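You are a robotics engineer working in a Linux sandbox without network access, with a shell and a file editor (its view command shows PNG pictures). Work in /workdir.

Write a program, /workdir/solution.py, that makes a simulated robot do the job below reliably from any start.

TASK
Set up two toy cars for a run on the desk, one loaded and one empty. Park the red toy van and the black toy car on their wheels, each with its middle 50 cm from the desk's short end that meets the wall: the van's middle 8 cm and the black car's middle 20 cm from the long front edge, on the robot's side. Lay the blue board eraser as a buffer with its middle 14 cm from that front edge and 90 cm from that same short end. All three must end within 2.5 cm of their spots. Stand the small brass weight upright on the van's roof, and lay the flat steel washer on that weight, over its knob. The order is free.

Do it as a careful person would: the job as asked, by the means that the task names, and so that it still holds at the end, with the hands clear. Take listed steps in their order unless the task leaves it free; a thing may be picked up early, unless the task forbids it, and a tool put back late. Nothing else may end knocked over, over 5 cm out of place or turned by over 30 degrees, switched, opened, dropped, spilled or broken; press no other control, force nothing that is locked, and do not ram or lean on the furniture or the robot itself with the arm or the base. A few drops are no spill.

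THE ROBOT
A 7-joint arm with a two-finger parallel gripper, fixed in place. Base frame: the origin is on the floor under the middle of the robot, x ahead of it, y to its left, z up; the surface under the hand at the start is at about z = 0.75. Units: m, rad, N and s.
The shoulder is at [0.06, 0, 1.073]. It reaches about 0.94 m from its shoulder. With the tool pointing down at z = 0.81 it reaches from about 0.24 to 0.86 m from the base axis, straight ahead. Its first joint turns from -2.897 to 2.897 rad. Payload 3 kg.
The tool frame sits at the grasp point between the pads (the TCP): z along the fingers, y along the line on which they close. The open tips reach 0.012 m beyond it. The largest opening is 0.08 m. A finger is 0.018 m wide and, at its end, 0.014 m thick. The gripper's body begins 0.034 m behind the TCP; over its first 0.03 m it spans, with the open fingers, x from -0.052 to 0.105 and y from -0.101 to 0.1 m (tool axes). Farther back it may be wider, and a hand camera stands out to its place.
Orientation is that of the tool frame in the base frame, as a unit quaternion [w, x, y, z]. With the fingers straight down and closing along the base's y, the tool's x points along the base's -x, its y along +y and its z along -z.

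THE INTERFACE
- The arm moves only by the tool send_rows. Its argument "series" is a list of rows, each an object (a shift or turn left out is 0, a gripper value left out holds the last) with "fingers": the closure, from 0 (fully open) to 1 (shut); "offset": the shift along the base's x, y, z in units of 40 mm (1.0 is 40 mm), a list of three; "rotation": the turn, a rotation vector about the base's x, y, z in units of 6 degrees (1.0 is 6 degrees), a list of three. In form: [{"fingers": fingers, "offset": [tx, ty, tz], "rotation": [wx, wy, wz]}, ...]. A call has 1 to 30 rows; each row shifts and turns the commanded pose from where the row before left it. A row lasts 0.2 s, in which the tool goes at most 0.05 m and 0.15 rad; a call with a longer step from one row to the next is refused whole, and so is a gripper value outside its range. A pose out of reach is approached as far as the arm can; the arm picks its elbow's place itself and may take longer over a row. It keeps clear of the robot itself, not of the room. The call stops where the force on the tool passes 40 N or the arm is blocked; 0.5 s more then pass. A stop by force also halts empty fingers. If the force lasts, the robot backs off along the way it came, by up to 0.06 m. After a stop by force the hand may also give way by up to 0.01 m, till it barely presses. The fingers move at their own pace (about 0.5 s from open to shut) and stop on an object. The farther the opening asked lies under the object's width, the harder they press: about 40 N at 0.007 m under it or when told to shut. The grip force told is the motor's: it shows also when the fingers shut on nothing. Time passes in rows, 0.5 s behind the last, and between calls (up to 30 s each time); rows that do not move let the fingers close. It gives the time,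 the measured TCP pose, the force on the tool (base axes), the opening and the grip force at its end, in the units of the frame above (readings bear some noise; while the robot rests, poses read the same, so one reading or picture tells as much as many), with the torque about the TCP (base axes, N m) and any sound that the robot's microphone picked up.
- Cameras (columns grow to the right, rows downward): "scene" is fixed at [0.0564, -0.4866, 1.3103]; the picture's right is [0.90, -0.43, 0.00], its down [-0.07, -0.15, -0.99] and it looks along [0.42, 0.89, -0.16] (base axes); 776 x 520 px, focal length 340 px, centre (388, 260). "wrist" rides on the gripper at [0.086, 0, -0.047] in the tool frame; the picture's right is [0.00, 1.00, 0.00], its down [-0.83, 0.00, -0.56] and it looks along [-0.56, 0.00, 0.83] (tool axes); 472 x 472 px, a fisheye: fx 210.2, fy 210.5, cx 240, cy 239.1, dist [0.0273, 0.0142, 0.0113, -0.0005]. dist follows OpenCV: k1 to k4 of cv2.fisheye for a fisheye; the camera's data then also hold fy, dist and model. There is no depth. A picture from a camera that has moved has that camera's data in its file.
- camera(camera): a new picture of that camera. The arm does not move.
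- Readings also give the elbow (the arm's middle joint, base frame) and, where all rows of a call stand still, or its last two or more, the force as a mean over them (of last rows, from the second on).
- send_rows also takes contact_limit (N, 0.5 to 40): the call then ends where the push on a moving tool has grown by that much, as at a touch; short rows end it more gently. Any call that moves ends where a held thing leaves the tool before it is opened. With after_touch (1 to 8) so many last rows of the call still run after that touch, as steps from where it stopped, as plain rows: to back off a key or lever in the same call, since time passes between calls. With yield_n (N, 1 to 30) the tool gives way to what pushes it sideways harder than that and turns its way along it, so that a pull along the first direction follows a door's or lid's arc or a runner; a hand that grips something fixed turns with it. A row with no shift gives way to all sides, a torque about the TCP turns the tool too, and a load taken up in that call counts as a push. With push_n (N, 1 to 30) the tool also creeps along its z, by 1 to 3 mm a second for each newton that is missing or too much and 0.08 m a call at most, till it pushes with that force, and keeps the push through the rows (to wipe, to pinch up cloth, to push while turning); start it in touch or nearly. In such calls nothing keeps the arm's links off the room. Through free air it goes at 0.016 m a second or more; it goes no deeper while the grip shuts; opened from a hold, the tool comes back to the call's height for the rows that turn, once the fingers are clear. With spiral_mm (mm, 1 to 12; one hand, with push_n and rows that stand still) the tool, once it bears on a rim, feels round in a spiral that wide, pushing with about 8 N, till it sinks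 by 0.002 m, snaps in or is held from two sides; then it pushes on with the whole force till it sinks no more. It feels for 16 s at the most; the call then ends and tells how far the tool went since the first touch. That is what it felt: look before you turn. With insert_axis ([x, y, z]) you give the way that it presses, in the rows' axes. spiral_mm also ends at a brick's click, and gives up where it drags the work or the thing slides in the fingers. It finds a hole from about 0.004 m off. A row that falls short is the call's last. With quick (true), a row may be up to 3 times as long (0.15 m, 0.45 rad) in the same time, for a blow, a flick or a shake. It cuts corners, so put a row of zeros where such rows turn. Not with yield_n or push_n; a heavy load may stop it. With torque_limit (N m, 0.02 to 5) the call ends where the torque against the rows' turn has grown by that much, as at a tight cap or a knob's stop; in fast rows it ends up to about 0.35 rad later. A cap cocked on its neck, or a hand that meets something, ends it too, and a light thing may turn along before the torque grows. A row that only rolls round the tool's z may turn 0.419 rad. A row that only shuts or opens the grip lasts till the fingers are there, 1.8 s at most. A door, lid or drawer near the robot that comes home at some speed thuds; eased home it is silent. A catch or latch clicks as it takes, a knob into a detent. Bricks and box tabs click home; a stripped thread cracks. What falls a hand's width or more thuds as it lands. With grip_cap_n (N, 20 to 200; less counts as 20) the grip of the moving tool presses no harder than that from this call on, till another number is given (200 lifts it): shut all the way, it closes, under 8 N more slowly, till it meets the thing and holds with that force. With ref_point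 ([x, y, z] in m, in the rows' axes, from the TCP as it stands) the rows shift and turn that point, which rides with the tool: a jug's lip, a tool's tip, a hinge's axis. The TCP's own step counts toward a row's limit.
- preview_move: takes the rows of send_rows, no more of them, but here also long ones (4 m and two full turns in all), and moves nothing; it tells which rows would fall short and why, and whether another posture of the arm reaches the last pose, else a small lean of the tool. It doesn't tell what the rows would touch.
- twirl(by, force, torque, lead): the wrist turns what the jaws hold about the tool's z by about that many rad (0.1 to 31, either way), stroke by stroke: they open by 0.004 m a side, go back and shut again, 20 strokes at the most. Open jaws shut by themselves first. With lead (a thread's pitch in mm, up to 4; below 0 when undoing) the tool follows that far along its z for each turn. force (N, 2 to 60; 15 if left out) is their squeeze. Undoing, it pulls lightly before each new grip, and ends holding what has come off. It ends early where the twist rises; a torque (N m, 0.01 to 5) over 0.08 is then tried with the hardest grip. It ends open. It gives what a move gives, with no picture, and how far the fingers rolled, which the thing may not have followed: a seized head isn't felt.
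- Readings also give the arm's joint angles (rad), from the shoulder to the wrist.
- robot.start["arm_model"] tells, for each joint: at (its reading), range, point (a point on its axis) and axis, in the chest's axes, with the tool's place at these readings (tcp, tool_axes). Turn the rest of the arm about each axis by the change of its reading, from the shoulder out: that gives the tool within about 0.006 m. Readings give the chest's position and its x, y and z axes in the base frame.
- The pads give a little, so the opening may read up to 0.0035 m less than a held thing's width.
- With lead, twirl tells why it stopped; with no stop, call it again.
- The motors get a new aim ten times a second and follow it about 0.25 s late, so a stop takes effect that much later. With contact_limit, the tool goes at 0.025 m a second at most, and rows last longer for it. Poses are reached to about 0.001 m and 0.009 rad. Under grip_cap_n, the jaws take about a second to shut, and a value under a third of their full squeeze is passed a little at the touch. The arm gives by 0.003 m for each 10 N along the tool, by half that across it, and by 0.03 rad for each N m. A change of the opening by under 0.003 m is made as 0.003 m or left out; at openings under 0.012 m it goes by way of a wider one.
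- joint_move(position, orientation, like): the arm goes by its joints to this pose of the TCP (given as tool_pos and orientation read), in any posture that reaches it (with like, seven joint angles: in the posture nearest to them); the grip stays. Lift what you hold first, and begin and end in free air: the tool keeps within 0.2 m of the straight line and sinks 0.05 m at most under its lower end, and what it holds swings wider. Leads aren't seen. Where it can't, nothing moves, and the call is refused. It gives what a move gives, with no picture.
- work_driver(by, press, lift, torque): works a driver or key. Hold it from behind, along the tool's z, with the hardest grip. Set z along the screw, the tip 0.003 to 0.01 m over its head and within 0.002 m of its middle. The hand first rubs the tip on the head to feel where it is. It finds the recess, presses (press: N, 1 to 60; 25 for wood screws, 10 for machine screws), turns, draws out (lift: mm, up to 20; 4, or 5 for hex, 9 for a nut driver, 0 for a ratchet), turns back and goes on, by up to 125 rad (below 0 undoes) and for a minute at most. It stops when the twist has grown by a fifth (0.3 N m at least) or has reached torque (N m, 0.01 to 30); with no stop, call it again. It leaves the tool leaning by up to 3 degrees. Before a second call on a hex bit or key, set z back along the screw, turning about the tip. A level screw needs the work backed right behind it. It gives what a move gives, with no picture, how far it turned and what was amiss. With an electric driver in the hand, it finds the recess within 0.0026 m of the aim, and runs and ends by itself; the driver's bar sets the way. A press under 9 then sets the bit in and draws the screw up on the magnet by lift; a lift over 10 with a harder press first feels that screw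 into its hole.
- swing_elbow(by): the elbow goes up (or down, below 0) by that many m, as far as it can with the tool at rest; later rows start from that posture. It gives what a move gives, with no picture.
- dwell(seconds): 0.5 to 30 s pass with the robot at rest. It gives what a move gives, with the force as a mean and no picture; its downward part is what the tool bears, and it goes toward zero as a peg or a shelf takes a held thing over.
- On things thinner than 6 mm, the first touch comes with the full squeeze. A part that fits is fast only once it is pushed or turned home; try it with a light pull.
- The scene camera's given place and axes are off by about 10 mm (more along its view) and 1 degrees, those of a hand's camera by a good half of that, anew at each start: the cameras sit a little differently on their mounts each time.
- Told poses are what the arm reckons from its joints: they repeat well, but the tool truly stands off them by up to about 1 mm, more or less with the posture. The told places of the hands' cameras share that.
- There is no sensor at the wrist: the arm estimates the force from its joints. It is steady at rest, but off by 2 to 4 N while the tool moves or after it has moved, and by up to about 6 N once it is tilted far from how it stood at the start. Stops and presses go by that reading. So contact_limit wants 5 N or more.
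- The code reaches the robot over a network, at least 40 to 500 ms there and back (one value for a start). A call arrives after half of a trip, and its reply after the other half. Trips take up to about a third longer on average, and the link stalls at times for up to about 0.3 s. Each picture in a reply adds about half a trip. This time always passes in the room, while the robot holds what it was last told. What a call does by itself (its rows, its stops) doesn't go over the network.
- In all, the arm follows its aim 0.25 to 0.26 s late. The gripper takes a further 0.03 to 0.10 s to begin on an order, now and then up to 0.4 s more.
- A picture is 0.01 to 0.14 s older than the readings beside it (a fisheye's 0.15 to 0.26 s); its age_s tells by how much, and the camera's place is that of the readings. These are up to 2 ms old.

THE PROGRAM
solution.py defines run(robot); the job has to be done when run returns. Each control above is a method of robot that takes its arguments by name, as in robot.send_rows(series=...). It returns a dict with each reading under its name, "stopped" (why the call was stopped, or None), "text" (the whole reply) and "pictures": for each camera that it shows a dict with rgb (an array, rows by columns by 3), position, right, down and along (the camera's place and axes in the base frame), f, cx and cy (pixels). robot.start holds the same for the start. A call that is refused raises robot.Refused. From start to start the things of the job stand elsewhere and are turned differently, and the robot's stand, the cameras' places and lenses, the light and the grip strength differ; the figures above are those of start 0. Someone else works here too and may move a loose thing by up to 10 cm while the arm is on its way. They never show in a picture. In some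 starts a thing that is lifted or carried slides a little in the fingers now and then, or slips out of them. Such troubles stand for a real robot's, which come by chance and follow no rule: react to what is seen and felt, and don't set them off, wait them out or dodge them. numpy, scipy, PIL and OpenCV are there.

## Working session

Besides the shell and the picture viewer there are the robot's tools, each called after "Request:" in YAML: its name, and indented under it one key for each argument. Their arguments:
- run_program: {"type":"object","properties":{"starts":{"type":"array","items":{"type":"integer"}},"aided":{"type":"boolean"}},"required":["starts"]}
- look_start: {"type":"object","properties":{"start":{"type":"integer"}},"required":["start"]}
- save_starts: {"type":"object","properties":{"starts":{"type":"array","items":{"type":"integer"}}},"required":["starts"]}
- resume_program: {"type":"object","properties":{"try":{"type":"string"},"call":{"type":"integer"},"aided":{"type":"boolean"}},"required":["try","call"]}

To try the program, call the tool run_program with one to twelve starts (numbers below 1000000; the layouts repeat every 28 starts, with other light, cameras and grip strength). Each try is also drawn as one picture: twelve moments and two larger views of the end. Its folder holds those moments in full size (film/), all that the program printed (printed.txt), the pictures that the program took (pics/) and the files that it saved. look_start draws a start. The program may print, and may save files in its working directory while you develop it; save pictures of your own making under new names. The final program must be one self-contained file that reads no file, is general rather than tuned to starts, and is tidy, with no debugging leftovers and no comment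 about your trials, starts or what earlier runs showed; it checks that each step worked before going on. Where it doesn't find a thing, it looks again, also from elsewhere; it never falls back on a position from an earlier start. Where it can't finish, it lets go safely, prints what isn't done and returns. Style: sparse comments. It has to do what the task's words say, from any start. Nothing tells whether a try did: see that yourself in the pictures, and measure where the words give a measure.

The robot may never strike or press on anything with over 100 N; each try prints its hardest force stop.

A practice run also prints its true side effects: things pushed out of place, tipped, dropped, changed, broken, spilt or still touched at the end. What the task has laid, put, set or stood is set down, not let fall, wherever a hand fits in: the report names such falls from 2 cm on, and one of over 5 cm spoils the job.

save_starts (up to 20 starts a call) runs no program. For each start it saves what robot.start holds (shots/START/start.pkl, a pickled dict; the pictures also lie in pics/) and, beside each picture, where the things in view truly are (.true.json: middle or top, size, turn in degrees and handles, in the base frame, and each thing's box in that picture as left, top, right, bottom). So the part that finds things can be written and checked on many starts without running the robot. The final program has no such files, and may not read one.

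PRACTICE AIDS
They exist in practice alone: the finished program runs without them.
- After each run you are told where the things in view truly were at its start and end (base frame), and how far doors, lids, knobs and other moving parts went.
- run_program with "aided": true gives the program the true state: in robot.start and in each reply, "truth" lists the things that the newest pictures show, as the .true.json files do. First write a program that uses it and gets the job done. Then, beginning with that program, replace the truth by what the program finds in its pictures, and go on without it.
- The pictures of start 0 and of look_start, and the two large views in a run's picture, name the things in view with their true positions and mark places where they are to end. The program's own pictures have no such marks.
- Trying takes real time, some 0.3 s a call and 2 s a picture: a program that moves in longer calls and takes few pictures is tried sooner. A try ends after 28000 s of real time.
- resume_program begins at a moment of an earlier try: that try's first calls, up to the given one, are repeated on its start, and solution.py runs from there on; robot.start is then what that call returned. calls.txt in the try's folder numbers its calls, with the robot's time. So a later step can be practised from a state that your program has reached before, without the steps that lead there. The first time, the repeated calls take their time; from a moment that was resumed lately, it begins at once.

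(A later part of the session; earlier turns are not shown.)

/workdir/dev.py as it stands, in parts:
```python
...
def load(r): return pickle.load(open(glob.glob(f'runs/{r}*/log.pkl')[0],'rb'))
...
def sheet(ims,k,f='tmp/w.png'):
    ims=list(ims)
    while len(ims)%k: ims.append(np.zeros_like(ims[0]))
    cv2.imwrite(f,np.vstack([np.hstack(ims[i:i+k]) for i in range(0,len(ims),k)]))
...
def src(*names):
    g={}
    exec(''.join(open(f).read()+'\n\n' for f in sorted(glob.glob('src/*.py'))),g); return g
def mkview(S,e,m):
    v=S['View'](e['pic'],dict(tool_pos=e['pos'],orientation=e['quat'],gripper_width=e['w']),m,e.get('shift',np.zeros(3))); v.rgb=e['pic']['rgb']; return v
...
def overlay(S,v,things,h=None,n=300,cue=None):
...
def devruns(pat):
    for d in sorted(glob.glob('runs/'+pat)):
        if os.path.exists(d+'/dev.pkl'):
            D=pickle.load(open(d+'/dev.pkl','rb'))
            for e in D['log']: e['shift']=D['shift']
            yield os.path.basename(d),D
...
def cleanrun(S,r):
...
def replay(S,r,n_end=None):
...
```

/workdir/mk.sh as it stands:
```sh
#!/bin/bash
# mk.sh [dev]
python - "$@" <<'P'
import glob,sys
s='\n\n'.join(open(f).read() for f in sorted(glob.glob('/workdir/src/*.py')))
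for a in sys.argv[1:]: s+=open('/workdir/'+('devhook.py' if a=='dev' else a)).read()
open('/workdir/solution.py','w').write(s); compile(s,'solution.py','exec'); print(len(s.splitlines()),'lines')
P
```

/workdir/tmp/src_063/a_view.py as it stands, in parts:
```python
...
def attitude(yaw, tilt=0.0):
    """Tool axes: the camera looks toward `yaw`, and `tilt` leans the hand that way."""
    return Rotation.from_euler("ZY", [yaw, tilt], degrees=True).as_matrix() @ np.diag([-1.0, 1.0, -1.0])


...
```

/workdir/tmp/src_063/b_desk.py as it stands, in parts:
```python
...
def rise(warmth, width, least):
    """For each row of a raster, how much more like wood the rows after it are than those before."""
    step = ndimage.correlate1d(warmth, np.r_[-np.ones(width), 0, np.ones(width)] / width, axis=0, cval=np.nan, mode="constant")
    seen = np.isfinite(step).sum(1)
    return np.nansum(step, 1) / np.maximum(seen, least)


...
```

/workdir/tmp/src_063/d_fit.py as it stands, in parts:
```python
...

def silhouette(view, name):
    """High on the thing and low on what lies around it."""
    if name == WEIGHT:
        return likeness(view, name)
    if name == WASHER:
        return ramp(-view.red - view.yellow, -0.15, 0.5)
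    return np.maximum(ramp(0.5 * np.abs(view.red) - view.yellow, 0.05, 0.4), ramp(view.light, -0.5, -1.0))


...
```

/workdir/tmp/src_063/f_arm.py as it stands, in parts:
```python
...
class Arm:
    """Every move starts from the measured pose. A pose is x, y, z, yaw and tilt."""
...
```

```bash
cd /workdir && cat > tmp/t2.py <<'E'
import sys; sys.path.insert(0,'.'); sys.path.insert(0,'tmp')
from dev import *
S=src()
rows=[]
for r,D in devruns('0*'):
    L=D['log']
    for i,e in enumerate(L):
        if e['tag'].endswith('crown_weight') and e.get('truth'):
            T={t['name']:t for t in e['truth']}
            if 'washer' in T and 'twenty gram weight' in T:
                A=S['attitude'](e['yaw'],e['tilt'])
                w=(np.array(T['washer']['centre'])-e['pos'])@A*1000; g=(np.array(T['twenty gram weight']['centre'])-e['pos'])@A*1000
                rows.append((r,i,e,w,g,D['mount'],T))
                print(r,i,'washer',np.round(w,1),T['washer']['tilt'],'weight',np.round(g,1),'diff',np.round(g-w,1)[:2])
pickle.dump(rows,open('tmp/crown.pkl','wb'))
d=np.array([(g-w)[:2] for _,_,_,w,g,_,_ in rows]); ok=np.abs(d).max(1)<3; print(len(d),ok.sum(),d[ok].mean(0),d[ok].std(0))
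E
python tmp/t2.py | tail -70
```

```text
014_start14 49 washer [ 0.1  0.3 11.8] 1 weight [ 1.6 -1.1 26.8] diff [ 1.5 -1.4]
014_start15 54 washer [ 1.   0.1 11.9] 0 weight [ 1.1 -1.3 26.9] diff [ 0.1 -1.4]
014_start8 31 washer [ 0.6 -0.3 11.5] 0 weight [ 2.  -1.8 27.5] diff [ 1.4 -1.5]
014_start9 38 washer [-0.4  0.1 10.7] 0 weight [ 1.   0.1 26.7] diff [1.4 0. ]
015_start18 33 washer [ 3.4 -0.3 12.1] 0 weight [ 5.5 -3.1 27. ] diff [ 2.1 -2.8]
015_start18 38 washer [-0.1 -0.4 11.4] 0 weight [-0.1 -0.4 26.4] diff [0. 0.]
015_start20 44 washer [-0.2  0.  11. ] 0 weight [ 1.9 -2.1 26. ] diff [ 2.1 -2.1]
015_start21 33 washer [-0.4 -0.5 11.2] 0 weight [ 2.5 -1.9 27.2] diff [ 2.9 -1.4]
015_start23 64 washer [ 0.9 -0.2 10.6] 0 weight [ 1.6 -0.9 26.6] diff [ 0.7 -0.7]
015_start26 33 washer [ 0.1 -0.  11.2] 1 weight [ 0.9 -2.1 27.2] diff [ 0.7 -2.1]
015_start27 33 washer [-0.9 -0.9 11.5] 0 weight [ 0.7 -0.9 27.5] diff [ 1.5 -0. ]
017_start11 39 washer [ 1.6 -0.3 11. ] 1 weight [ 3.  -1.7 26. ] diff [ 1.3 -1.4]
017_start17 33 washer [-0.5 -0.1 11.3] 1 weight [ 1.6 -0.7 27.3] diff [ 2.1 -0.7]
017_start23 47 washer [ 0.5  0.4 11.2] 0 weight [ 0.5 -1.1 27.2] diff [-0.  -1.4]
018_start17 33 washer [-0.2  0.2 11.3] 0 weight [-0.2  0.2 27.3] diff [0. 0.]
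018_start17 56 washer [ 3.2  0.1 12.5] 180 weight [ 5.1 -1.3 27.4] diff [ 2.  -1.4]
018_start17 80 washer [ 3.   0.2 12.1] 0 weight [ 5.8 -0.5 26.9] diff [ 2.8 -0.7]
018_start17 103 washer [-0.6  0.5 11.1] 0 weight [-0.7 -0.9 26.1] diff [-0.1 -1.4]
018_start17 200 washer [-0.3  0.3 11.8] 0 weight [-1.1 -0.4 26.8] diff [-0.8 -0.7]
019_start17 45 washer [ 0.   0.1 11.2] 0 weight [-0.6 -0.6 27.2] diff [-0.6 -0.7]
019_start17 68 washer [-0.5 -0.6 11.4] 0 weight [-1.1  0.1 28.4] diff [-0.7  0.7]
019_start17 112 washer [ 2.2 -0.2 11.5] 0 weight [ 3.  -0.9 27.5] diff [ 0.8 -0.7]
020_start5 30 washer [ 0.1 -0.6 10.6] 180 weight [ 0.1 -2.  27.6] diff [-0.  -1.4]
020_start5 53 washer [ 0.5 -0.4 10.8] 0 weight [-0.2 -2.5 26.8] diff [-0.7 -2.1]
020_start5 85 washer [-0.3 -0.1 11. ] 180 weight [-1.1 -0.8 27. ] diff [-0.8 -0.7]
020_start5 113 washer [-0.5  0.5 11.4] 0 weight [ 0.1 -1.6 27.4] diff [ 0.6 -2.1]
022_start5 30 washer [-0.2  0.2 10.4] 0 weight [-0.2 -1.2 26.4] diff [-0.  -1.4]
022_start5 53 washer [-6.4 -0.7 11.4] 180 weight [-6.4 -0.7 27.4] diff [0. 0.]
022_start5 89 washer [-0.1  0.1 10.7] 180 weight [-0.2 -1.3 26.7] diff [-0.  -1.4]
023_start5 24 washer [ 0.3 -0.  11.3] 0 weight [ 1.  -0.7 27.3] diff [ 0.7 -0.7]
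023_start5 39 washer [-0.6 -0.1 11.3] 0 weight [-1.9 -1.5 27.3] diff [-1.3 -1.4]
023_start5 52 washer [ 0.3 -0.1 10.5] 0 weight [-0.4 -2.3 28.5] diff [-0.7 -2.1]
023_start5 69 washer [ 0.9 -0.6 11. ] 0 weight [ 0.8 -0.6 28. ] diff [-0.1  0. ]
023_start5 85 washer [ 0.2  0.2 10.7] 0 weight [ 0.2 -1.2 27.7] diff [-0.  -1.4]
023_start5 102 washer [-0.6  0.2 11.2] 0 weight [ 0.7 -2.6 27.2] diff [ 1.3 -2.8]
023_start5 114 washer [-0.2 -0.2 10.8] 180 weight [-0.3 -1.6 26.8] diff [-0.1 -1.4]
023_start5 131 washer [-0.9 -0.3 10.7] 180 weight [-2.3 -0.3 26.7] diff [-1.4  0. ]
023_start5 144 washer [-0.5  0.6 11. ] 180 weight [-0.6  0.6 27. ] diff [-0.1  0. ]
023_start5 159 washer [-0.3 -0.4 11.3] 180 weight [ 2.6 -1.9 27.3] diff [ 2.9 -1.4]
023_start5 170 washer [-0.7  0.3 10.5] 180 weight [ 0.1 -1.8 27.5] diff [ 0.8 -2.1]
024_start17 24 washer [ 0.6 -0.5 11.4] 0 weight [ 0.8 -1.9 27.4] diff [ 0.2 -1.4]
024_start17 36 washer [ 0.8  0.2 11.3] 0 weight [ 0.2 -0.6 27.3] diff [-0.6 -0.7]
024_start17 53 washer [-0.1  0.1 10.9] 0 weight [-1.5 -2.8 27.9] diff [-1.4 -2.8]
024_start17 73 washer [ 5.3  0.  11.1] 180 weight [ 5.3 -1.4 28.1] diff [ 0.  -1.4]
024_start17 90 washer [-0.3 -0.1 11.4] 180 weight [ 1.9 -0.8 27.4] diff [ 2.2 -0.7]
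024_start17 108 washer [ 2.  -0.3 11.6] 180 weight [ 3.5 -1.7 27.6] diff [ 1.4 -1.4]
024_start17 130 washer [ 0.3 -0.5 10.9] 180 weight [-0.5 -1.2 27.9] diff [-0.8 -0.7]
024_start17 176 washer [ 5.7  0.1 10.7] 179 weight [ 6.4 -0.6 27.7] diff [ 0.7 -0.7]
024_start17 203 washer [ 1.  -0.1 11.4] 180 weight [-0.4 -0.1 27.4] diff [-1.4 -0. ]
024_start17 234 washer [-0.9 -0.  11.7] 180 weight [-0.2 -0.7 27.7] diff [ 0.7 -0.7]
027_start16811 34 washer [ 0.5 -0.5 12.4] 0 weight [ 2.6 -2.6 28.4] diff [ 2.1 -2.1]
029_start29053 37 washer [ 0.8  0.1 11.7] 1 weight [ 2.2 -2.7 27.7] diff [ 1.4 -2.8]
029_start30090 33 washer [ 4.1  0.1 11.8] 0 weight [ 7.6 -1.3 27.4] diff [ 3.6 -1.4]
029_start30090 44 washer [-0.1  1.1 10.5] 0 weight [-0.1 -0.3 26.5] diff [ 0.1 -1.4]
029_start32165 41 washer [-0.4 -0.2 11.1] 0 weight [ 1.  -1.6 27.1] diff [ 1.4 -1.4]
037_start16811 63 washer [ 0.2 -0.1 11.9] 1 weight [ 1.6 -1.6 28.9] diff [ 1.5 -1.4]
037_start29053 99 washer [ 0.6 -0.2 10.6] 0 weight [ 1.3 -0.9 27.6] diff [ 0.7 -0.7]
037_start34242 81 washer [ 0.9  0.6 11. ] 0 weight [ 1.6 -1.5 27. ] diff [ 0.8 -2.1]
040_start33203 81 washer [-0.4 -0.2 11.5] 0 weight [ 0.9 -1.6 27.5] diff [ 1.3 -1.4]
040_start35279 54 washer [ 0.9  0.6 10.9] 0 weight [ 0.2 -0.1 26.9] diff [-0.7 -0.7]
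040_start36299 61 washer [ 0.6  0.4 11.8] 0 weight [ 1.9 -1.  27.8] diff [ 1.3 -1.4]
041_start34242 61 washer [ 1.4  0.6 11.8] 0 weight [ 2.1 -1.5 27.8] diff [ 0.7 -2.1]
041_start36299 49 washer [ 1.6  0.3 11.5] 0 weight [ 1.6  0.3 27.5] diff [0. 0.]
051_start70029 52 washer [ 0.  0. 11.] 0 weight [ 0.7 -0.7 27. ] diff [ 0.7 -0.7]
060_start70029 51 washer [-0.5 -0.  10.8] 0 weight [-0.6 -1.4 26.8] diff [-0.1 -1.4]
061_start70029 66 washer [-1.2  0.1 11.4] 0 weight [ 0.2 -1.3 27.4] diff [ 1.4 -1.4]
061_start70145 50 washer [-0.1  0.1 10.9] 0 weight [ 0.6 -2.  26.9] diff [ 0.7 -2.1]
061_start70261 66 washer [ 0.1 -0.7 11. ] 0 weight [-0.6 -1.4 27. ] diff [-0.7 -0.7]
061_start70667 47 washer [-0.2 -0.6 10.9] 0 weight [ 0.5 -1.3 27.9] diff [ 0.8 -0.7]
87 80 [ 0.54 -1.19] [1.06 0.8 ]
```

```bash
cd /workdir && cat > exp_13.py <<'E'


import pickle as _pk
def run(robot):
    robot.start = robot.send_rows(series=[{}])
    arm = Arm(robot); log = []
    def snap(tag):
        r = robot.camera(camera='wrist'); T = {t['name']: t for t in r.get('truth', [])}
        log.append(dict(tag=tag, pic=r['pictures']['wrist'], all=T, pos=arm.place, quat=arm.reading['orientation'], w=arm.opening))
        out = []
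        for n in ('washer', 'twenty gram weight', 'red toy van'):
            if n in T: out.append('%s %s tilt %s' % (n[:6], np.round((np.array(T[n]['centre']) - pose[:3]) @ attitude(*pose[3:]) * 1000, 1), T[n]['tilt']))
        print(tag, 'tcp', np.round((arm.place - pose[:3]) @ attitude(*pose[3:]) * 1000, 1), arm.reading['wrist_force'], arm.opening, arm.reading['finger_force'], '|', ' | '.join(out))
    pose = arm.pose.copy(); print(pose)
    snap('start')
    arm.rise(0.009, 0.002); snap('up')
    arm.rise(0.009, 0.002); snap('up')
    _pk.dump(log, open('x.pkl', 'wb'))
E
./mk.sh exp_13.py
```

```text
1455 lines
```

Request:
resume_program:
  try: "063_start80662"
  call: 246
  aided: true

```text
start 80662: the program ran to its end; ended at 500 s after 6 calls; force stops 0; side effects: washer is still touched; picture: runs/065_start80662/film.png
truly, at the start (base frame, m): red toy van middle [0.53, 0.113, 0.764], turned 45.0 degrees; oak desk middle [0.752, 0.349, 0.375], turned 45.0 degrees; black toy car middle [0.792, 0.318, 0.762], turned -17.0 degrees; board eraser middle [0.431, 0.361, 0.764], turned 45.0 degrees; twenty gram weight middle [0.517, 0.313, 0.758], turned -86.0 degrees; washer middle [0.501, 0.233, 0.751], turned -120.0 degrees; portable drive middle [0.707, 0.3, 0.761], turned 124.0 degrees; microphone mute key middle [0.54, 0.476, 0.925], slid to -0.0 (shut 0.0, open 0.002); blue toy car middle [0.649, 0.384, 0.762], turned -56.0 degrees; microphone head middle [0.54, 0.476, 0.87], turned to -0.0 degrees (shut 0.0, open 35.0); soft measuring tape middle [0.811, -0.097, 0.757], its own corners [[0.785, -0.118, 0.751], [1.014, -0.302, 0.75], [1.026, -0.292, 0.75], [0.785, -0.118, 0.767]], 57% lying open
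truly, at the end (base frame, m): red toy van middle [0.248, 0.432, 0.764], turned -45.0 degrees; oak desk middle [0.752, 0.349, 0.375], turned 45.0 degrees; black toy car middle [0.335, 0.515, 0.762], turned -45.0 degrees; board eraser middle [0.574, 0.189, 0.764], turned 45.0 degrees; twenty gram weight middle [0.238, 0.438, 0.782], turned -86.0 degrees; washer middle [0.24, 0.441, 0.805], turned -79.0 degrees; red van rear right wheel middle [0.225, 0.441, 0.756], turned to -662.6 degrees (shut 0.0, open 360.0); red van front right wheel middle [0.258, 0.408, 0.756], turned to -413.4 degrees (shut 0.0, open 360.0); black car rear right wheel middle [0.312, 0.524, 0.756], turned to -1.3 degrees (shut 0.0, open 360.0); kit leaflet middle [0.443, 0.598, 0.751], its own corners [[0.453, 0.508, 0.75], [0.531, 0.578, 0.751], [0.432, 0.688, 0.75], [0.354, 0.618, 0.75]], 100% lying open; desk microphone middle [0.54, 0.476, 0.8], turned 45.0 degrees; microphone head middle [0.54, 0.476, 0.87], turned to -0.0 degrees (shut 0.0, open 35.0); top right desk drawer middle [0.472, 0.408, 0.614], slid to 0.0 (shut 0.0, open 0.4); microphone mute key middle [0.54, 0.476, 0.925], slid to -0.0 (shut 0.0, open 0.002); phone home key middle [0.433, 0.716, 0.761], slid to -0.0 (shut 0.0, open 0.002); top left desk drawer middle [0.166, 0.715, 0.614], slid to 0.0 (shut 0.0, open 0.4)
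truly, parts that move: microphone mute key slides from 0 (shut) to 2 (open) mm: -0 at the start, -0 to -0 on the way, -0 at the end; microphone head turns from 0 (shut) to 35 (open) degrees: -0 at the start, -0 to -0 on the way, -0 at the end; red van rear right wheel turns from 0 (shut) to 360 (open) degrees: -644.5 at the start, -662.6 to -644.5 on the way, -662.6 at the end; red van front right wheel turns from 0 (shut) to 360 (open) degrees: -396.3 at the start, -413.4 to -396.3 on the way, -413.4 at the end; black car rear right wheel turns from 0 (shut) to 360 (open) degrees: -1.3 at the start, -1.3 to -1.3 on the way, -1.3 at the end; top right desk drawer slides from 0 (shut) to 400 (open) mm: 0 at the start, 0 to 0 on the way, 0 at the end; phone home key slides from 0 (shut) to 2 (open) mm: -0 at the start, -0 to -0 on the way, -0 at the end; top left desk drawer slides from 0 (shut) to 400 (open) mm: 0 at the start, 0 to 0 on the way, 0 at the end
[ 0.2401      0.441       0.7983     46.00609685  0.3610155 ]
start tcp [0. 0. 0.] [-0.7, -0.8, -0.6] 0.0229 19.6 | washer [ 0.   0.1 10.3] tilt 38 | twenty [ 3.5 -0.6 16.3] tilt 6 | red to [  0.8 -11.9  34.3] tilt 0
up tcp [ 0.3 -0.3 -9.3] [-4.4, 1.7, 0.1] 0.0229 18.9 | washer [0.1 0.1 1.3] tilt 38 | twenty [ 3.5 -0.6 16.3] tilt 6 | red to [  0.8 -11.9  34.3] tilt 0
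up tcp [  0.5  -0.2 -17.6] [-1.6, 1.1, -0.1] 0.0229 19.2 | washer [ 0.1  0.1 -6.7] tilt 38 | twenty [ 3.5 -0.6 16.3] tilt 6 | red to [  0.8 -11.9  34.3] tilt 0
```

Request:
resume_program:
  try: "063_start80662"
  call: 236
  aided: true

```text
start 80662: the program ran to its end; ended at 481 s after 6 calls; force stops 0; side effects: washer is still touched; picture: runs/066_start80662/film.png
truly, at the start (base frame, m): red toy van middle [0.53, 0.113, 0.764], turned 45.0 degrees; oak desk middle [0.752, 0.349, 0.375], turned 45.0 degrees; black toy car middle [0.792, 0.318, 0.762], turned -17.0 degrees; board eraser middle [0.431, 0.361, 0.764], turned 45.0 degrees; twenty gram weight middle [0.517, 0.313, 0.758], turned -86.0 degrees; washer middle [0.501, 0.233, 0.751], turned -120.0 degrees; portable drive middle [0.707, 0.3, 0.761], turned 124.0 degrees; microphone mute key middle [0.54, 0.476, 0.925], slid to -0.0 (shut 0.0, open 0.002); blue toy car middle [0.649, 0.384, 0.762], turned -56.0 degrees; microphone head middle [0.54, 0.476, 0.87], turned to -0.0 degrees (shut 0.0, open 35.0); soft measuring tape middle [0.811, -0.097, 0.757], its own corners [[0.785, -0.118, 0.751], [1.014, -0.302, 0.75], [1.026, -0.292, 0.75], [0.785, -0.118, 0.767]], 57% lying open
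truly, at the end (base frame, m): red toy van middle [0.249, 0.431, 0.764], turned -45.0 degrees; oak desk middle [0.752, 0.349, 0.375], turned 45.0 degrees; black toy car middle [0.335, 0.515, 0.762], turned -45.0 degrees; board eraser middle [0.574, 0.189, 0.764], turned 45.0 degrees; twenty gram weight middle [0.241, 0.439, 0.782], turned -85.0 degrees; washer middle [0.241, 0.44, 0.809], turned -88.0 degrees; red van rear right wheel middle [0.226, 0.44, 0.756], turned to -649.1 degrees (shut 0.0, open 360.0); red van front right wheel middle [0.259, 0.407, 0.756], turned to -400.9 degrees (shut 0.0, open 360.0); black car rear right wheel middle [0.312, 0.524, 0.756], turned to -1.3 degrees (shut 0.0, open 360.0); kit leaflet middle [0.443, 0.598, 0.751], its own corners [[0.453, 0.508, 0.75], [0.531, 0.578, 0.751], [0.432, 0.688, 0.75], [0.354, 0.618, 0.75]], 100% lying open; microphone head middle [0.54, 0.476, 0.87], turned to -0.0 degrees (shut 0.0, open 35.0); desk microphone middle [0.54, 0.476, 0.8], turned 45.0 degrees; top right desk drawer middle [0.472, 0.408, 0.614], slid to 0.0 (shut 0.0, open 0.4); microphone mute key middle [0.54, 0.476, 0.925], slid to -0.0 (shut 0.0, open 0.002); phone home key middle [0.433, 0.716, 0.761], slid to -0.0 (shut 0.0, open 0.002); top left desk drawer middle [0.166, 0.715, 0.614], slid to 0.0 (shut 0.0, open 0.4)
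truly, parts that move: microphone mute key slides from 0 (shut) to 2 (open) mm: -0 at the start, -0 to -0 on the way, -0 at the end; microphone head turns from 0 (shut) to 35 (open) degrees: -0 at the start, -0 to -0 on the way, -0 at the end; red van rear right wheel turns from 0 (shut) to 360 (open) degrees: -644.5 at the start, -649.1 to -644.5 on the way, -649.1 at the end; red van front right wheel turns from 0 (shut) to 360 (open) degrees: -396.3 at the start, -400.9 to -396.3 on the way, -400.9 at the end; black car rear right wheel turns from 0 (shut) to 360 (open) degrees: -1.3 at the start, -1.3 to -1.3 on the way, -1.3 at the end; top right desk drawer slides from 0 (shut) to 400 (open) mm: 0 at the start, 0 to 0 on the way, 0 at the end; phone home key slides from 0 (shut) to 2 (open) mm: -0 at the start, -0 to -0 on the way, -0 at the end; top left desk drawer slides from 0 (shut) to 400 (open) mm: 0 at the start, 0 to 0 on the way, 0 at the end
[ 0.2409      0.4401      0.802      46.00586971  0.12133004]
start tcp [0. 0. 0.] [-3.2, 2.5, 0.2] 0.0229 19.1 | washer [-0.  -0.1 11. ] tilt 1 | twenty [ 0.7 -0.8 20. ] tilt 6 | red to [  0.8 -12.1  38. ] tilt 0
up tcp [ 0.  -0.6 -9.3] [-3.1, 1.2, -0.9] 0.0229 18.5 | washer [-0.  -0.1  2. ] tilt 1 | twenty [ 0.7 -0.8 20. ] tilt 6 | red to [  0.8 -12.1  38. ] tilt 0
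up tcp [  0.4  -0.6 -17.7] [-2.1, 0.4, -0.3] 0.0229 18.2 | washer [ 0.  -0.1 -7. ] tilt 1 | twenty [ 0.7 -0.8 20. ] tilt 6 | red to [  0.8 -12.1  38. ] tilt 0
```

Request:
resume_program:
  try: "063_start80662"
  call: 239
  aided: true

```text
start 80662: the program ran to its end; ended at 487 s after 6 calls; force stops 0; side effects: washer is still touched; picture: runs/067_start80662/film.png
truly, at the start (base frame, m): red toy van middle [0.53, 0.113, 0.764], turned 45.0 degrees; oak desk middle [0.752, 0.349, 0.375], turned 45.0 degrees; black toy car middle [0.792, 0.318, 0.762], turned -17.0 degrees; board eraser middle [0.431, 0.361, 0.764], turned 45.0 degrees; twenty gram weight middle [0.517, 0.313, 0.758], turned -86.0 degrees; washer middle [0.501, 0.233, 0.751], turned -120.0 degrees; portable drive middle [0.707, 0.3, 0.761], turned 124.0 degrees; microphone mute key middle [0.54, 0.476, 0.925], slid to -0.0 (shut 0.0, open 0.002); blue toy car middle [0.649, 0.384, 0.762], turned -56.0 degrees; microphone head middle [0.54, 0.476, 0.87], turned to -0.0 degrees (shut 0.0, open 35.0); soft measuring tape middle [0.811, -0.097, 0.757], its own corners [[0.785, -0.118, 0.751], [1.014, -0.302, 0.75], [1.026, -0.292, 0.75], [0.785, -0.118, 0.767]], 57% lying open
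truly, at the end (base frame, m): red toy van middle [0.249, 0.431, 0.764], turned -45.0 degrees; oak desk middle [0.752, 0.349, 0.375], turned 45.0 degrees; black toy car middle [0.335, 0.515, 0.762], turned -45.0 degrees; board eraser middle [0.574, 0.189, 0.764], turned 45.0 degrees; twenty gram weight middle [0.241, 0.439, 0.782], turned -85.0 degrees; washer middle [0.242, 0.441, 0.807], turned -83.0 degrees; red van rear right wheel middle [0.226, 0.44, 0.756], turned to -649.9 degrees (shut 0.0, open 360.0); red van front right wheel middle [0.259, 0.407, 0.756], turned to -401.6 degrees (shut 0.0, open 360.0); black car rear right wheel middle [0.312, 0.524, 0.756], turned to -1.3 degrees (shut 0.0, open 360.0); kit leaflet middle [0.443, 0.598, 0.751], its own corners [[0.453, 0.508, 0.75], [0.531, 0.578, 0.751], [0.432, 0.688, 0.75], [0.354, 0.618, 0.75]], 100% lying open; desk microphone middle [0.54, 0.476, 0.8], turned 45.0 degrees; microphone head middle [0.54, 0.476, 0.87], turned to -0.0 degrees (shut 0.0, open 35.0); top right desk drawer middle [0.472, 0.408, 0.614], slid to 0.0 (shut 0.0, open 0.4); microphone mute key middle [0.54, 0.476, 0.925], slid to -0.0 (shut 0.0, open 0.002); phone home key middle [0.433, 0.716, 0.761], slid to -0.0 (shut 0.0, open 0.002); top left desk drawer middle [0.166, 0.715, 0.614], slid to 0.0 (shut 0.0, open 0.4)
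truly, parts that move: microphone mute key slides from 0 (shut) to 2 (open) mm: -0 at the start, -0 to -0 on the way, -0 at the end; microphone head turns from 0 (shut) to 35 (open) degrees: -0 at the start, -0 to -0 on the way, -0 at the end; red van rear right wheel turns from 0 (shut) to 360 (open) degrees: -644.5 at the start, -650.1 to -644.5 on the way, -649.9 at the end; red van front right wheel turns from 0 (shut) to 360 (open) degrees: -396.3 at the start, -401.9 to -396.3 on the way, -401.6 at the end; black car rear right wheel turns from 0 (shut) to 360 (open) degrees: -1.3 at the start, -1.3 to -1.3 on the way, -1.3 at the end; top right desk drawer slides from 0 (shut) to 400 (open) mm: 0 at the start, 0 to 0 on the way, 0 at the end; phone home key slides from 0 (shut) to 2 (open) mm: -0 at the start, -0 to -0 on the way, -0 at the end; top left desk drawer slides from 0 (shut) to 400 (open) mm: 0 at the start, 0 to 0 on the way, 0 at the end
[2.41800000e-01 4.40800000e-01 7.99300000e-01 4.60062289e+01
 4.47550442e-02]
start tcp [0. 0. 0.] [-1.9, 0.3, -1.6] 0.0229 19.6 | washer [-0.3 -0.  11.3] tilt 29 | twenty [ 1.8 -0.7 17.3] tilt 6 | red to [  2.  -12.   35.3] tilt 0
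up tcp [ 0.2 -0.3 -9.4] [-2.4, 0.6, -1.0] 0.0229 19.0 | washer [-0.3 -0.   1.3] tilt 29 | twenty [ 1.8 -0.7 17.3] tilt 6 | red to [  2.  -12.   35.3] tilt 0
up tcp [  0.4  -0.1 -18.2] [-2.5, 0.7, -0.7] 0.0229 19.0 | washer [-0.3 -0.  -7.7] tilt 29 | twenty [ 1.8 -0.7 17.3] tilt 6 | red to [  2.  -12.   35.3] tilt 0
```

```bash
cd /workdir && cat > tmp/t3.py <<'E'
import sys; sys.path.insert(0,'.'); sys.path.insert(0,'tmp')
from dev import *
import os
S=src()
if not os.path.exists('tmp/j80662.pkl'):
    job=replay(S,'063_start80662'); pickle.dump(dict(mount=job.mount,desk=(job.desk.corner,job.desk.yaw),fixed=job.room.fixed,shift=np.zeros(3)),open('tmp/j80662.pkl','wb'))
D=pickle.load(open('tmp/j80662.pkl','rb')); print(D['mount']*1000)
def swivel(v,mid):
    face=v.tcp+v.tool@mid+[0,0,0.00125]; yaw=S['bearing'](-v.tool[:,0])
    fs=[S['fit'](S['Thing']('washer',face,yaw,p),[v],(0,1,4)) for p in (-20,0,20,40)]
    return fs,face
ims=[]
for r in ('064','065','066','067'):
    for e in pickle.load(open(f'runs/{r}_start80662/x.pkl','rb')):
        v=mkview(S,e,D['mount']); fs,face=swivel(v,np.array([0,0,0.011])); b=S['best_of'](fs)
        print(r,e['tag'],'true',e['all']['washer']['tilt'],[(round(f.pitch),round(f.score,2)) for f in fs],np.round((b.place-face)@v.tool*1000,1))
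        ims.append(overlay(S,v,[b],h=50)); ims.append(overlay(S,v,[b],h=50,cue=S['silhouette'](v,'washer')))
sheet(ims,6)
E
python tmp/t3.py
```

```text
[-4.79 -2.35  0.05  1.03  4.85 -2.9 ]
064 start true 0 [(3, np.float64(0.38)), (4, np.float64(0.38)), (21, np.float64(0.14)), (34, np.float64(0.19))] [ 0.8  1.5 -0. ]
064 down true 0 [(1, np.float64(0.34)), (1, np.float64(0.34)), (1, np.float64(0.34)), (39, np.float64(0.11))] [0.7 1.5 0. ]
065 start true 38 [(3, np.float64(0.14)), (2, np.float64(0.14)), (15, np.float64(0.2)), (50, np.float64(0.2))] [-6.2  0.8 -0. ]
065 up true 38 [(10, np.float64(0.15)), (10, np.float64(0.15)), (16, np.float64(0.14)), (47, np.float64(0.13))] [5.9 0.2 0. ]
065 up true 38 [(-20, np.float64(0.16)), (4, np.float64(0.14)), (20, np.float64(0.11)), (32, np.float64(0.19))] [-1.4  5.2 -0. ]
066 start true 1 [(2, np.float64(0.37)), (2, np.float64(0.37)), (20, np.float64(0.17)), (43, np.float64(0.13))] [1.4 1.3 0. ]
066 up true 1 [(1, np.float64(0.32)), (1, np.float64(0.32)), (22, np.float64(0.13)), (35, np.float64(0.15))] [ 1.   1.3 -0. ]
066 up true 1 [(-64, np.float64(0.18)), (5, np.float64(0.27)), (23, np.float64(0.13)), (35, np.float64(0.17))] [0.5 1.5 0. ]
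067 start true 29 [(14, np.float64(0.21)), (14, np.float64(0.21)), (18, np.float64(0.21)), (32, np.float64(0.29))] [ 2.  1. -0.]
067 up true 29 [(-56, np.float64(0.15)), (19, np.float64(0.15)), (19, np.float64(0.15)), (45, np.float64(0.14))] [-2.   1.8 -0. ]
067 up true 29 [(-23, np.float64(0.17)), (-4, np.float64(0.17)), (17, np.float64(0.14)), (32, np.float64(0.26))] [ 1.2 -0.7  0. ]
```

View /workdir/tmp/w.png

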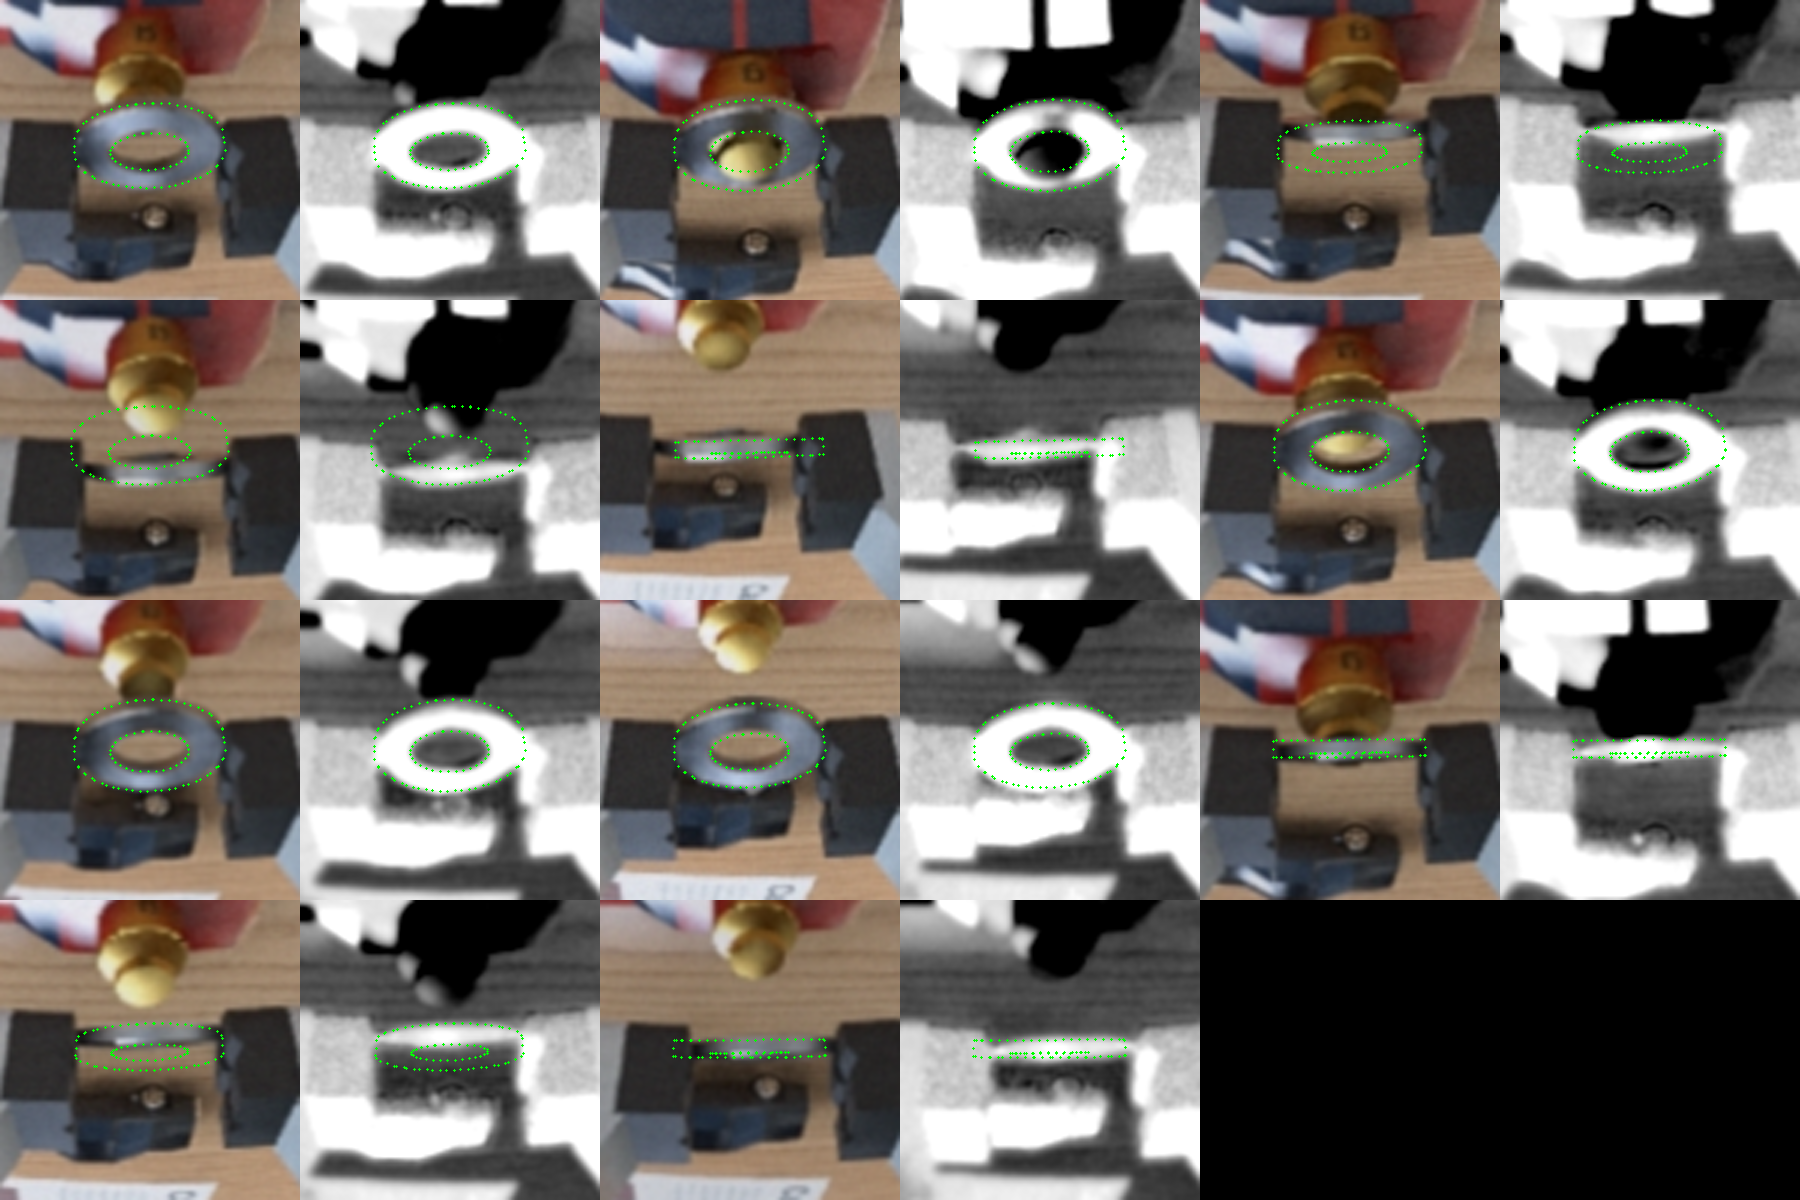

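```bash
cd /workdir && cat > tmp/t4.py <<'E'
import sys; sys.path.insert(0,'.'); sys.path.insert(0,'tmp')
from dev import *
S=src()
def ring(v,face):
    return [S['mean_over']('washer',[v],face,[x],[-0.005,-0.0025,0,0.0025,0.005],0) for x in (-0.0085,0.0085)]
def face_of(v,mid):
    return S['fit'](S['Thing']('washer',v.tcp+v.tool@mid+[0,0,0.00125],S['bearing'](-v.tool[:,0])),[v],(0,1))
D=pickle.load(open('tmp/j80662.pkl','rb'))
ref=None
for r in ('064','065','066','067'):
    for e in pickle.load(open(f'runs/{r}_start80662/x.pkl','rb')):
        v=mkview(S,e,D['mount'])
        if ref is None: ref=(face_of(v,np.array([0,0,0.011])).place-v.tcp)@v.tool
        print(r,e['tag'],e['all']['washer']['tilt'],np.round(ring(v,S['Thing']('washer',v.tcp+v.tool@ref,S['bearing'](-v.tool[:,0]))),2))
out=[]
for r,i,e,w,g,m,T in pickle.load(open('tmp/crown.pkl','rb')):
    v=mkview(S,e,m); f=face_of(v,np.array([0,0,0.011])); out.append((min(ring(v,f)),r,i,np.round(ring(v,f),2),round(f.score,2),np.round(w,1)))
for o in sorted(out,key=lambda o:o[0])[:10]: print(o)
print(np.percentile([o[0] for o in out],[5,25,50]))
E
python tmp/t4.py; python - <<'E'
import re,glob,numpy as np
for name,cond in (('brass weight',lambda z:z>.775),('washer',lambda z:z<.753)):
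    E=[]
    for f in glob.glob('/workdir/runs/0[2-6]*/out.txt'):
        for m in re.finditer(r'sight %s -> %s\(([\d.]+) ([\d.]+) ([\d.]+) y\S+ l0 s([\d.]+)\)\[err \[([^\]]+)\]'%(name,name),open(f).read()):
            e=np.array(m[5].split(),float)
            if cond(float(m[3])) and np.abs(e[:2]).max()<3: E.append([(e[0]+e[1])/2**.5,(e[0]-e[1])/2**.5])
    E=np.array(E); print(name,len(E),'err away-from-robot, along desk',E.mean(0).round(2),E.std(0).round(2))
E
```

```text
064 start 0 [1. 1.]
064 down 0 [1.   0.62]
065 start 38 [0.03 0.01]
065 up 38 [0.02 0.07]
065 up 38 [0.   0.47]
066 start 1 [1. 1.]
066 up 1 [1. 1.]
066 up 1 [1. 1.]
067 start 29 [0. 0.]
067 up 29 [0.   0.07]
067 up 29 [0.   0.73]
(1.0, '011_start1', 24, array([1., 1.]), np.float64(0.37), array([ 0.3, -0.2, 10.5]))
(1.0, '011_start2', 23, array([1., 1.]), np.float64(0.35), array([-0.5,  0.1, 10.9]))
(1.0, '011_start3', 33, array([1., 1.]), np.float64(0.36), array([ 0.1,  0.1, 10.7]))
(1.0, '013_start0', 54, array([1., 1.]), np.float64(0.16), array([-0.1, -0.5, 10.9]))
(1.0, '013_start0', 55, array([1., 1.]), np.float64(0.37), array([ 0.2, -0.4, 11.1]))
(1.0, '013_start4', 45, array([1., 1.]), np.float64(0.33), array([-0.4, -0.1, 11.7]))
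(1.0, '013_start4', 50, array([1., 1.]), np.float64(0.29), array([-0.8,  0.1, 11.5]))
(1.0, '013_start4', 51, array([1., 1.]), np.float64(0.33), array([-0. ,  0. , 11.6]))
(1.0, '013_start5', 46, array([1., 1.]), np.float64(0.01), array([-0.2, -0.6, 11.2]))
(1.0, '013_start5', 47, array([1., 1.]), np.float64(0.31), array([-0.3,  0.3, 10.7]))
[1. 1. 1.]
brass weight 71 err away-from-robot, along desk [-0.07 -0.78] [0.52 0.37]
washer 116 err away-from-robot, along desk [-0.06 -0.62] [0.42 0.35]
```

```bash
cd /workdir && cat > tmp/t5.py <<'E'
import sys,time; sys.path.insert(0,'.'); sys.path.insert(0,'tmp')
from dev import *
S=src(); D=pickle.load(open('tmp/j80662.pkl','rb'))
P={e[0]:e for e in cleanrun(S,'063_start80662')}
V=[S['View'](P[c][1],P[c][2],D['mount'],np.zeros(3)) for c in (253,255,257)]
xy=np.array([.241,.4395]); t=time.time()
m=S['measure'](S['standing']('washer',xy,0,0.783),V,None); print('old',m.place,m.lean,m.score,time.time()-t)
fs=[]
for turn in range(-45,315,45):
    f=S['fit'](S['Thing']('washer',[*(xy+0.007*S['heading'](turn)),0.784],turn,70),V,(0,1,2,3,4)); fs.append(f)
    print(turn,np.round(f.place*1000,1),round(f.yaw),round(f.lean),round(f.score,2))
b=S['best_of'](fs); sheet([overlay(S,v,[b],h=50) for v in V]+[overlay(S,v,[b],h=50,cue=S['silhouette'](v,'washer')) for v in V],3)
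E
python tmp/t5.py
```

```text
old [0.25 0.43 0.76] 39.81606161715342 0.22027495837851405 5.424253225326538
-45 [236.1 435.4 789.2] -56 70 0.12
0 [245.2 446.5 785.3] 2 71 0.06
45 [239.3 444.8 784.7] 51 73 0.23
90 [246.  440.6 785.8] 73 82 0.16
135 [232.9 438.1 788.9] 108 80 0.08
180 [238.2 435.6 781.5] 188 70 0.08
225 [237.3 440.7 783.6] 232 79 0.14
270 [233.  440.8 783.1] 269 79 0.1Traceback (most recent call last):
  File "/workdir/tmp/t5.py", line 12, in <module>
    b=S['best_of'](fs); sheet([overlay(S,v,[b],h=50) for v in V]+[overlay(S,v,[b],h=50,cue=S['silhouette'](v,'washer')) for v in V],3)
                               ~~~~~~~^^^^^^^^^^^^^^
  File "/workdir/dev.py", line 36, in overlay
    src=v.rgb if cue is None else np.dstack([cue*255]*3)
        ^^^^^
AttributeError: 'View' object has no attribute 'rgb'
```

View /workdir/tmp/w.png

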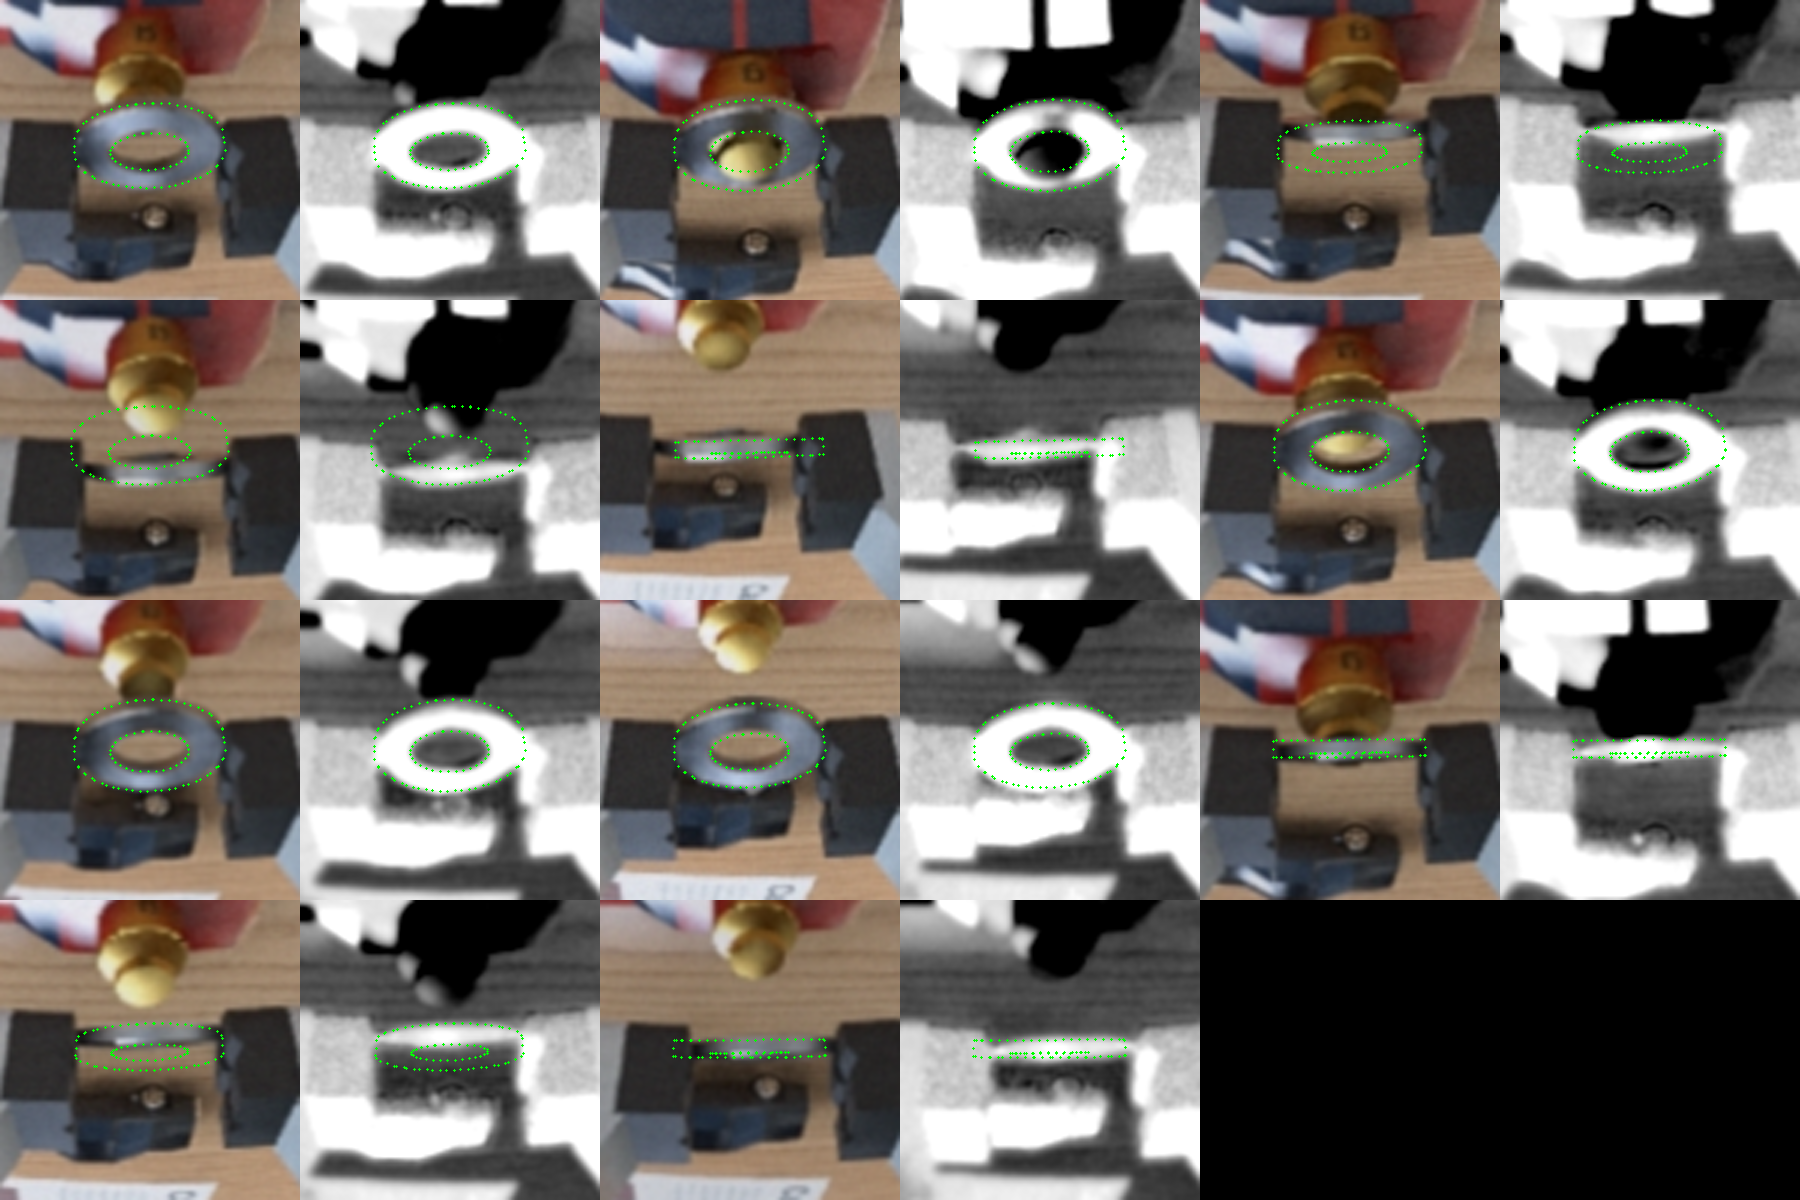

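```bash
cd /workdir && python - <<'E'
s=open('tmp/t5.py').read()
s=s.replace("xy=np.array","for v,c in zip(V,(253,255,257)): v.rgb=P[c][1]['rgb']\nxy=np.array",1).replace("range(-45,315,45)","(45,)").replace("m=S['measure']","#").replace("for v in V],3)","for v in V]+[overlay(S,v,[b],h=50,cue=S['likeness'](v,'washer')) for v in V],3)")
open('tmp/t5.py','w').write(s)
E
python tmp/t5.py
```

```text
45 [239.3 444.8 784.7] 51 73 0.23
```

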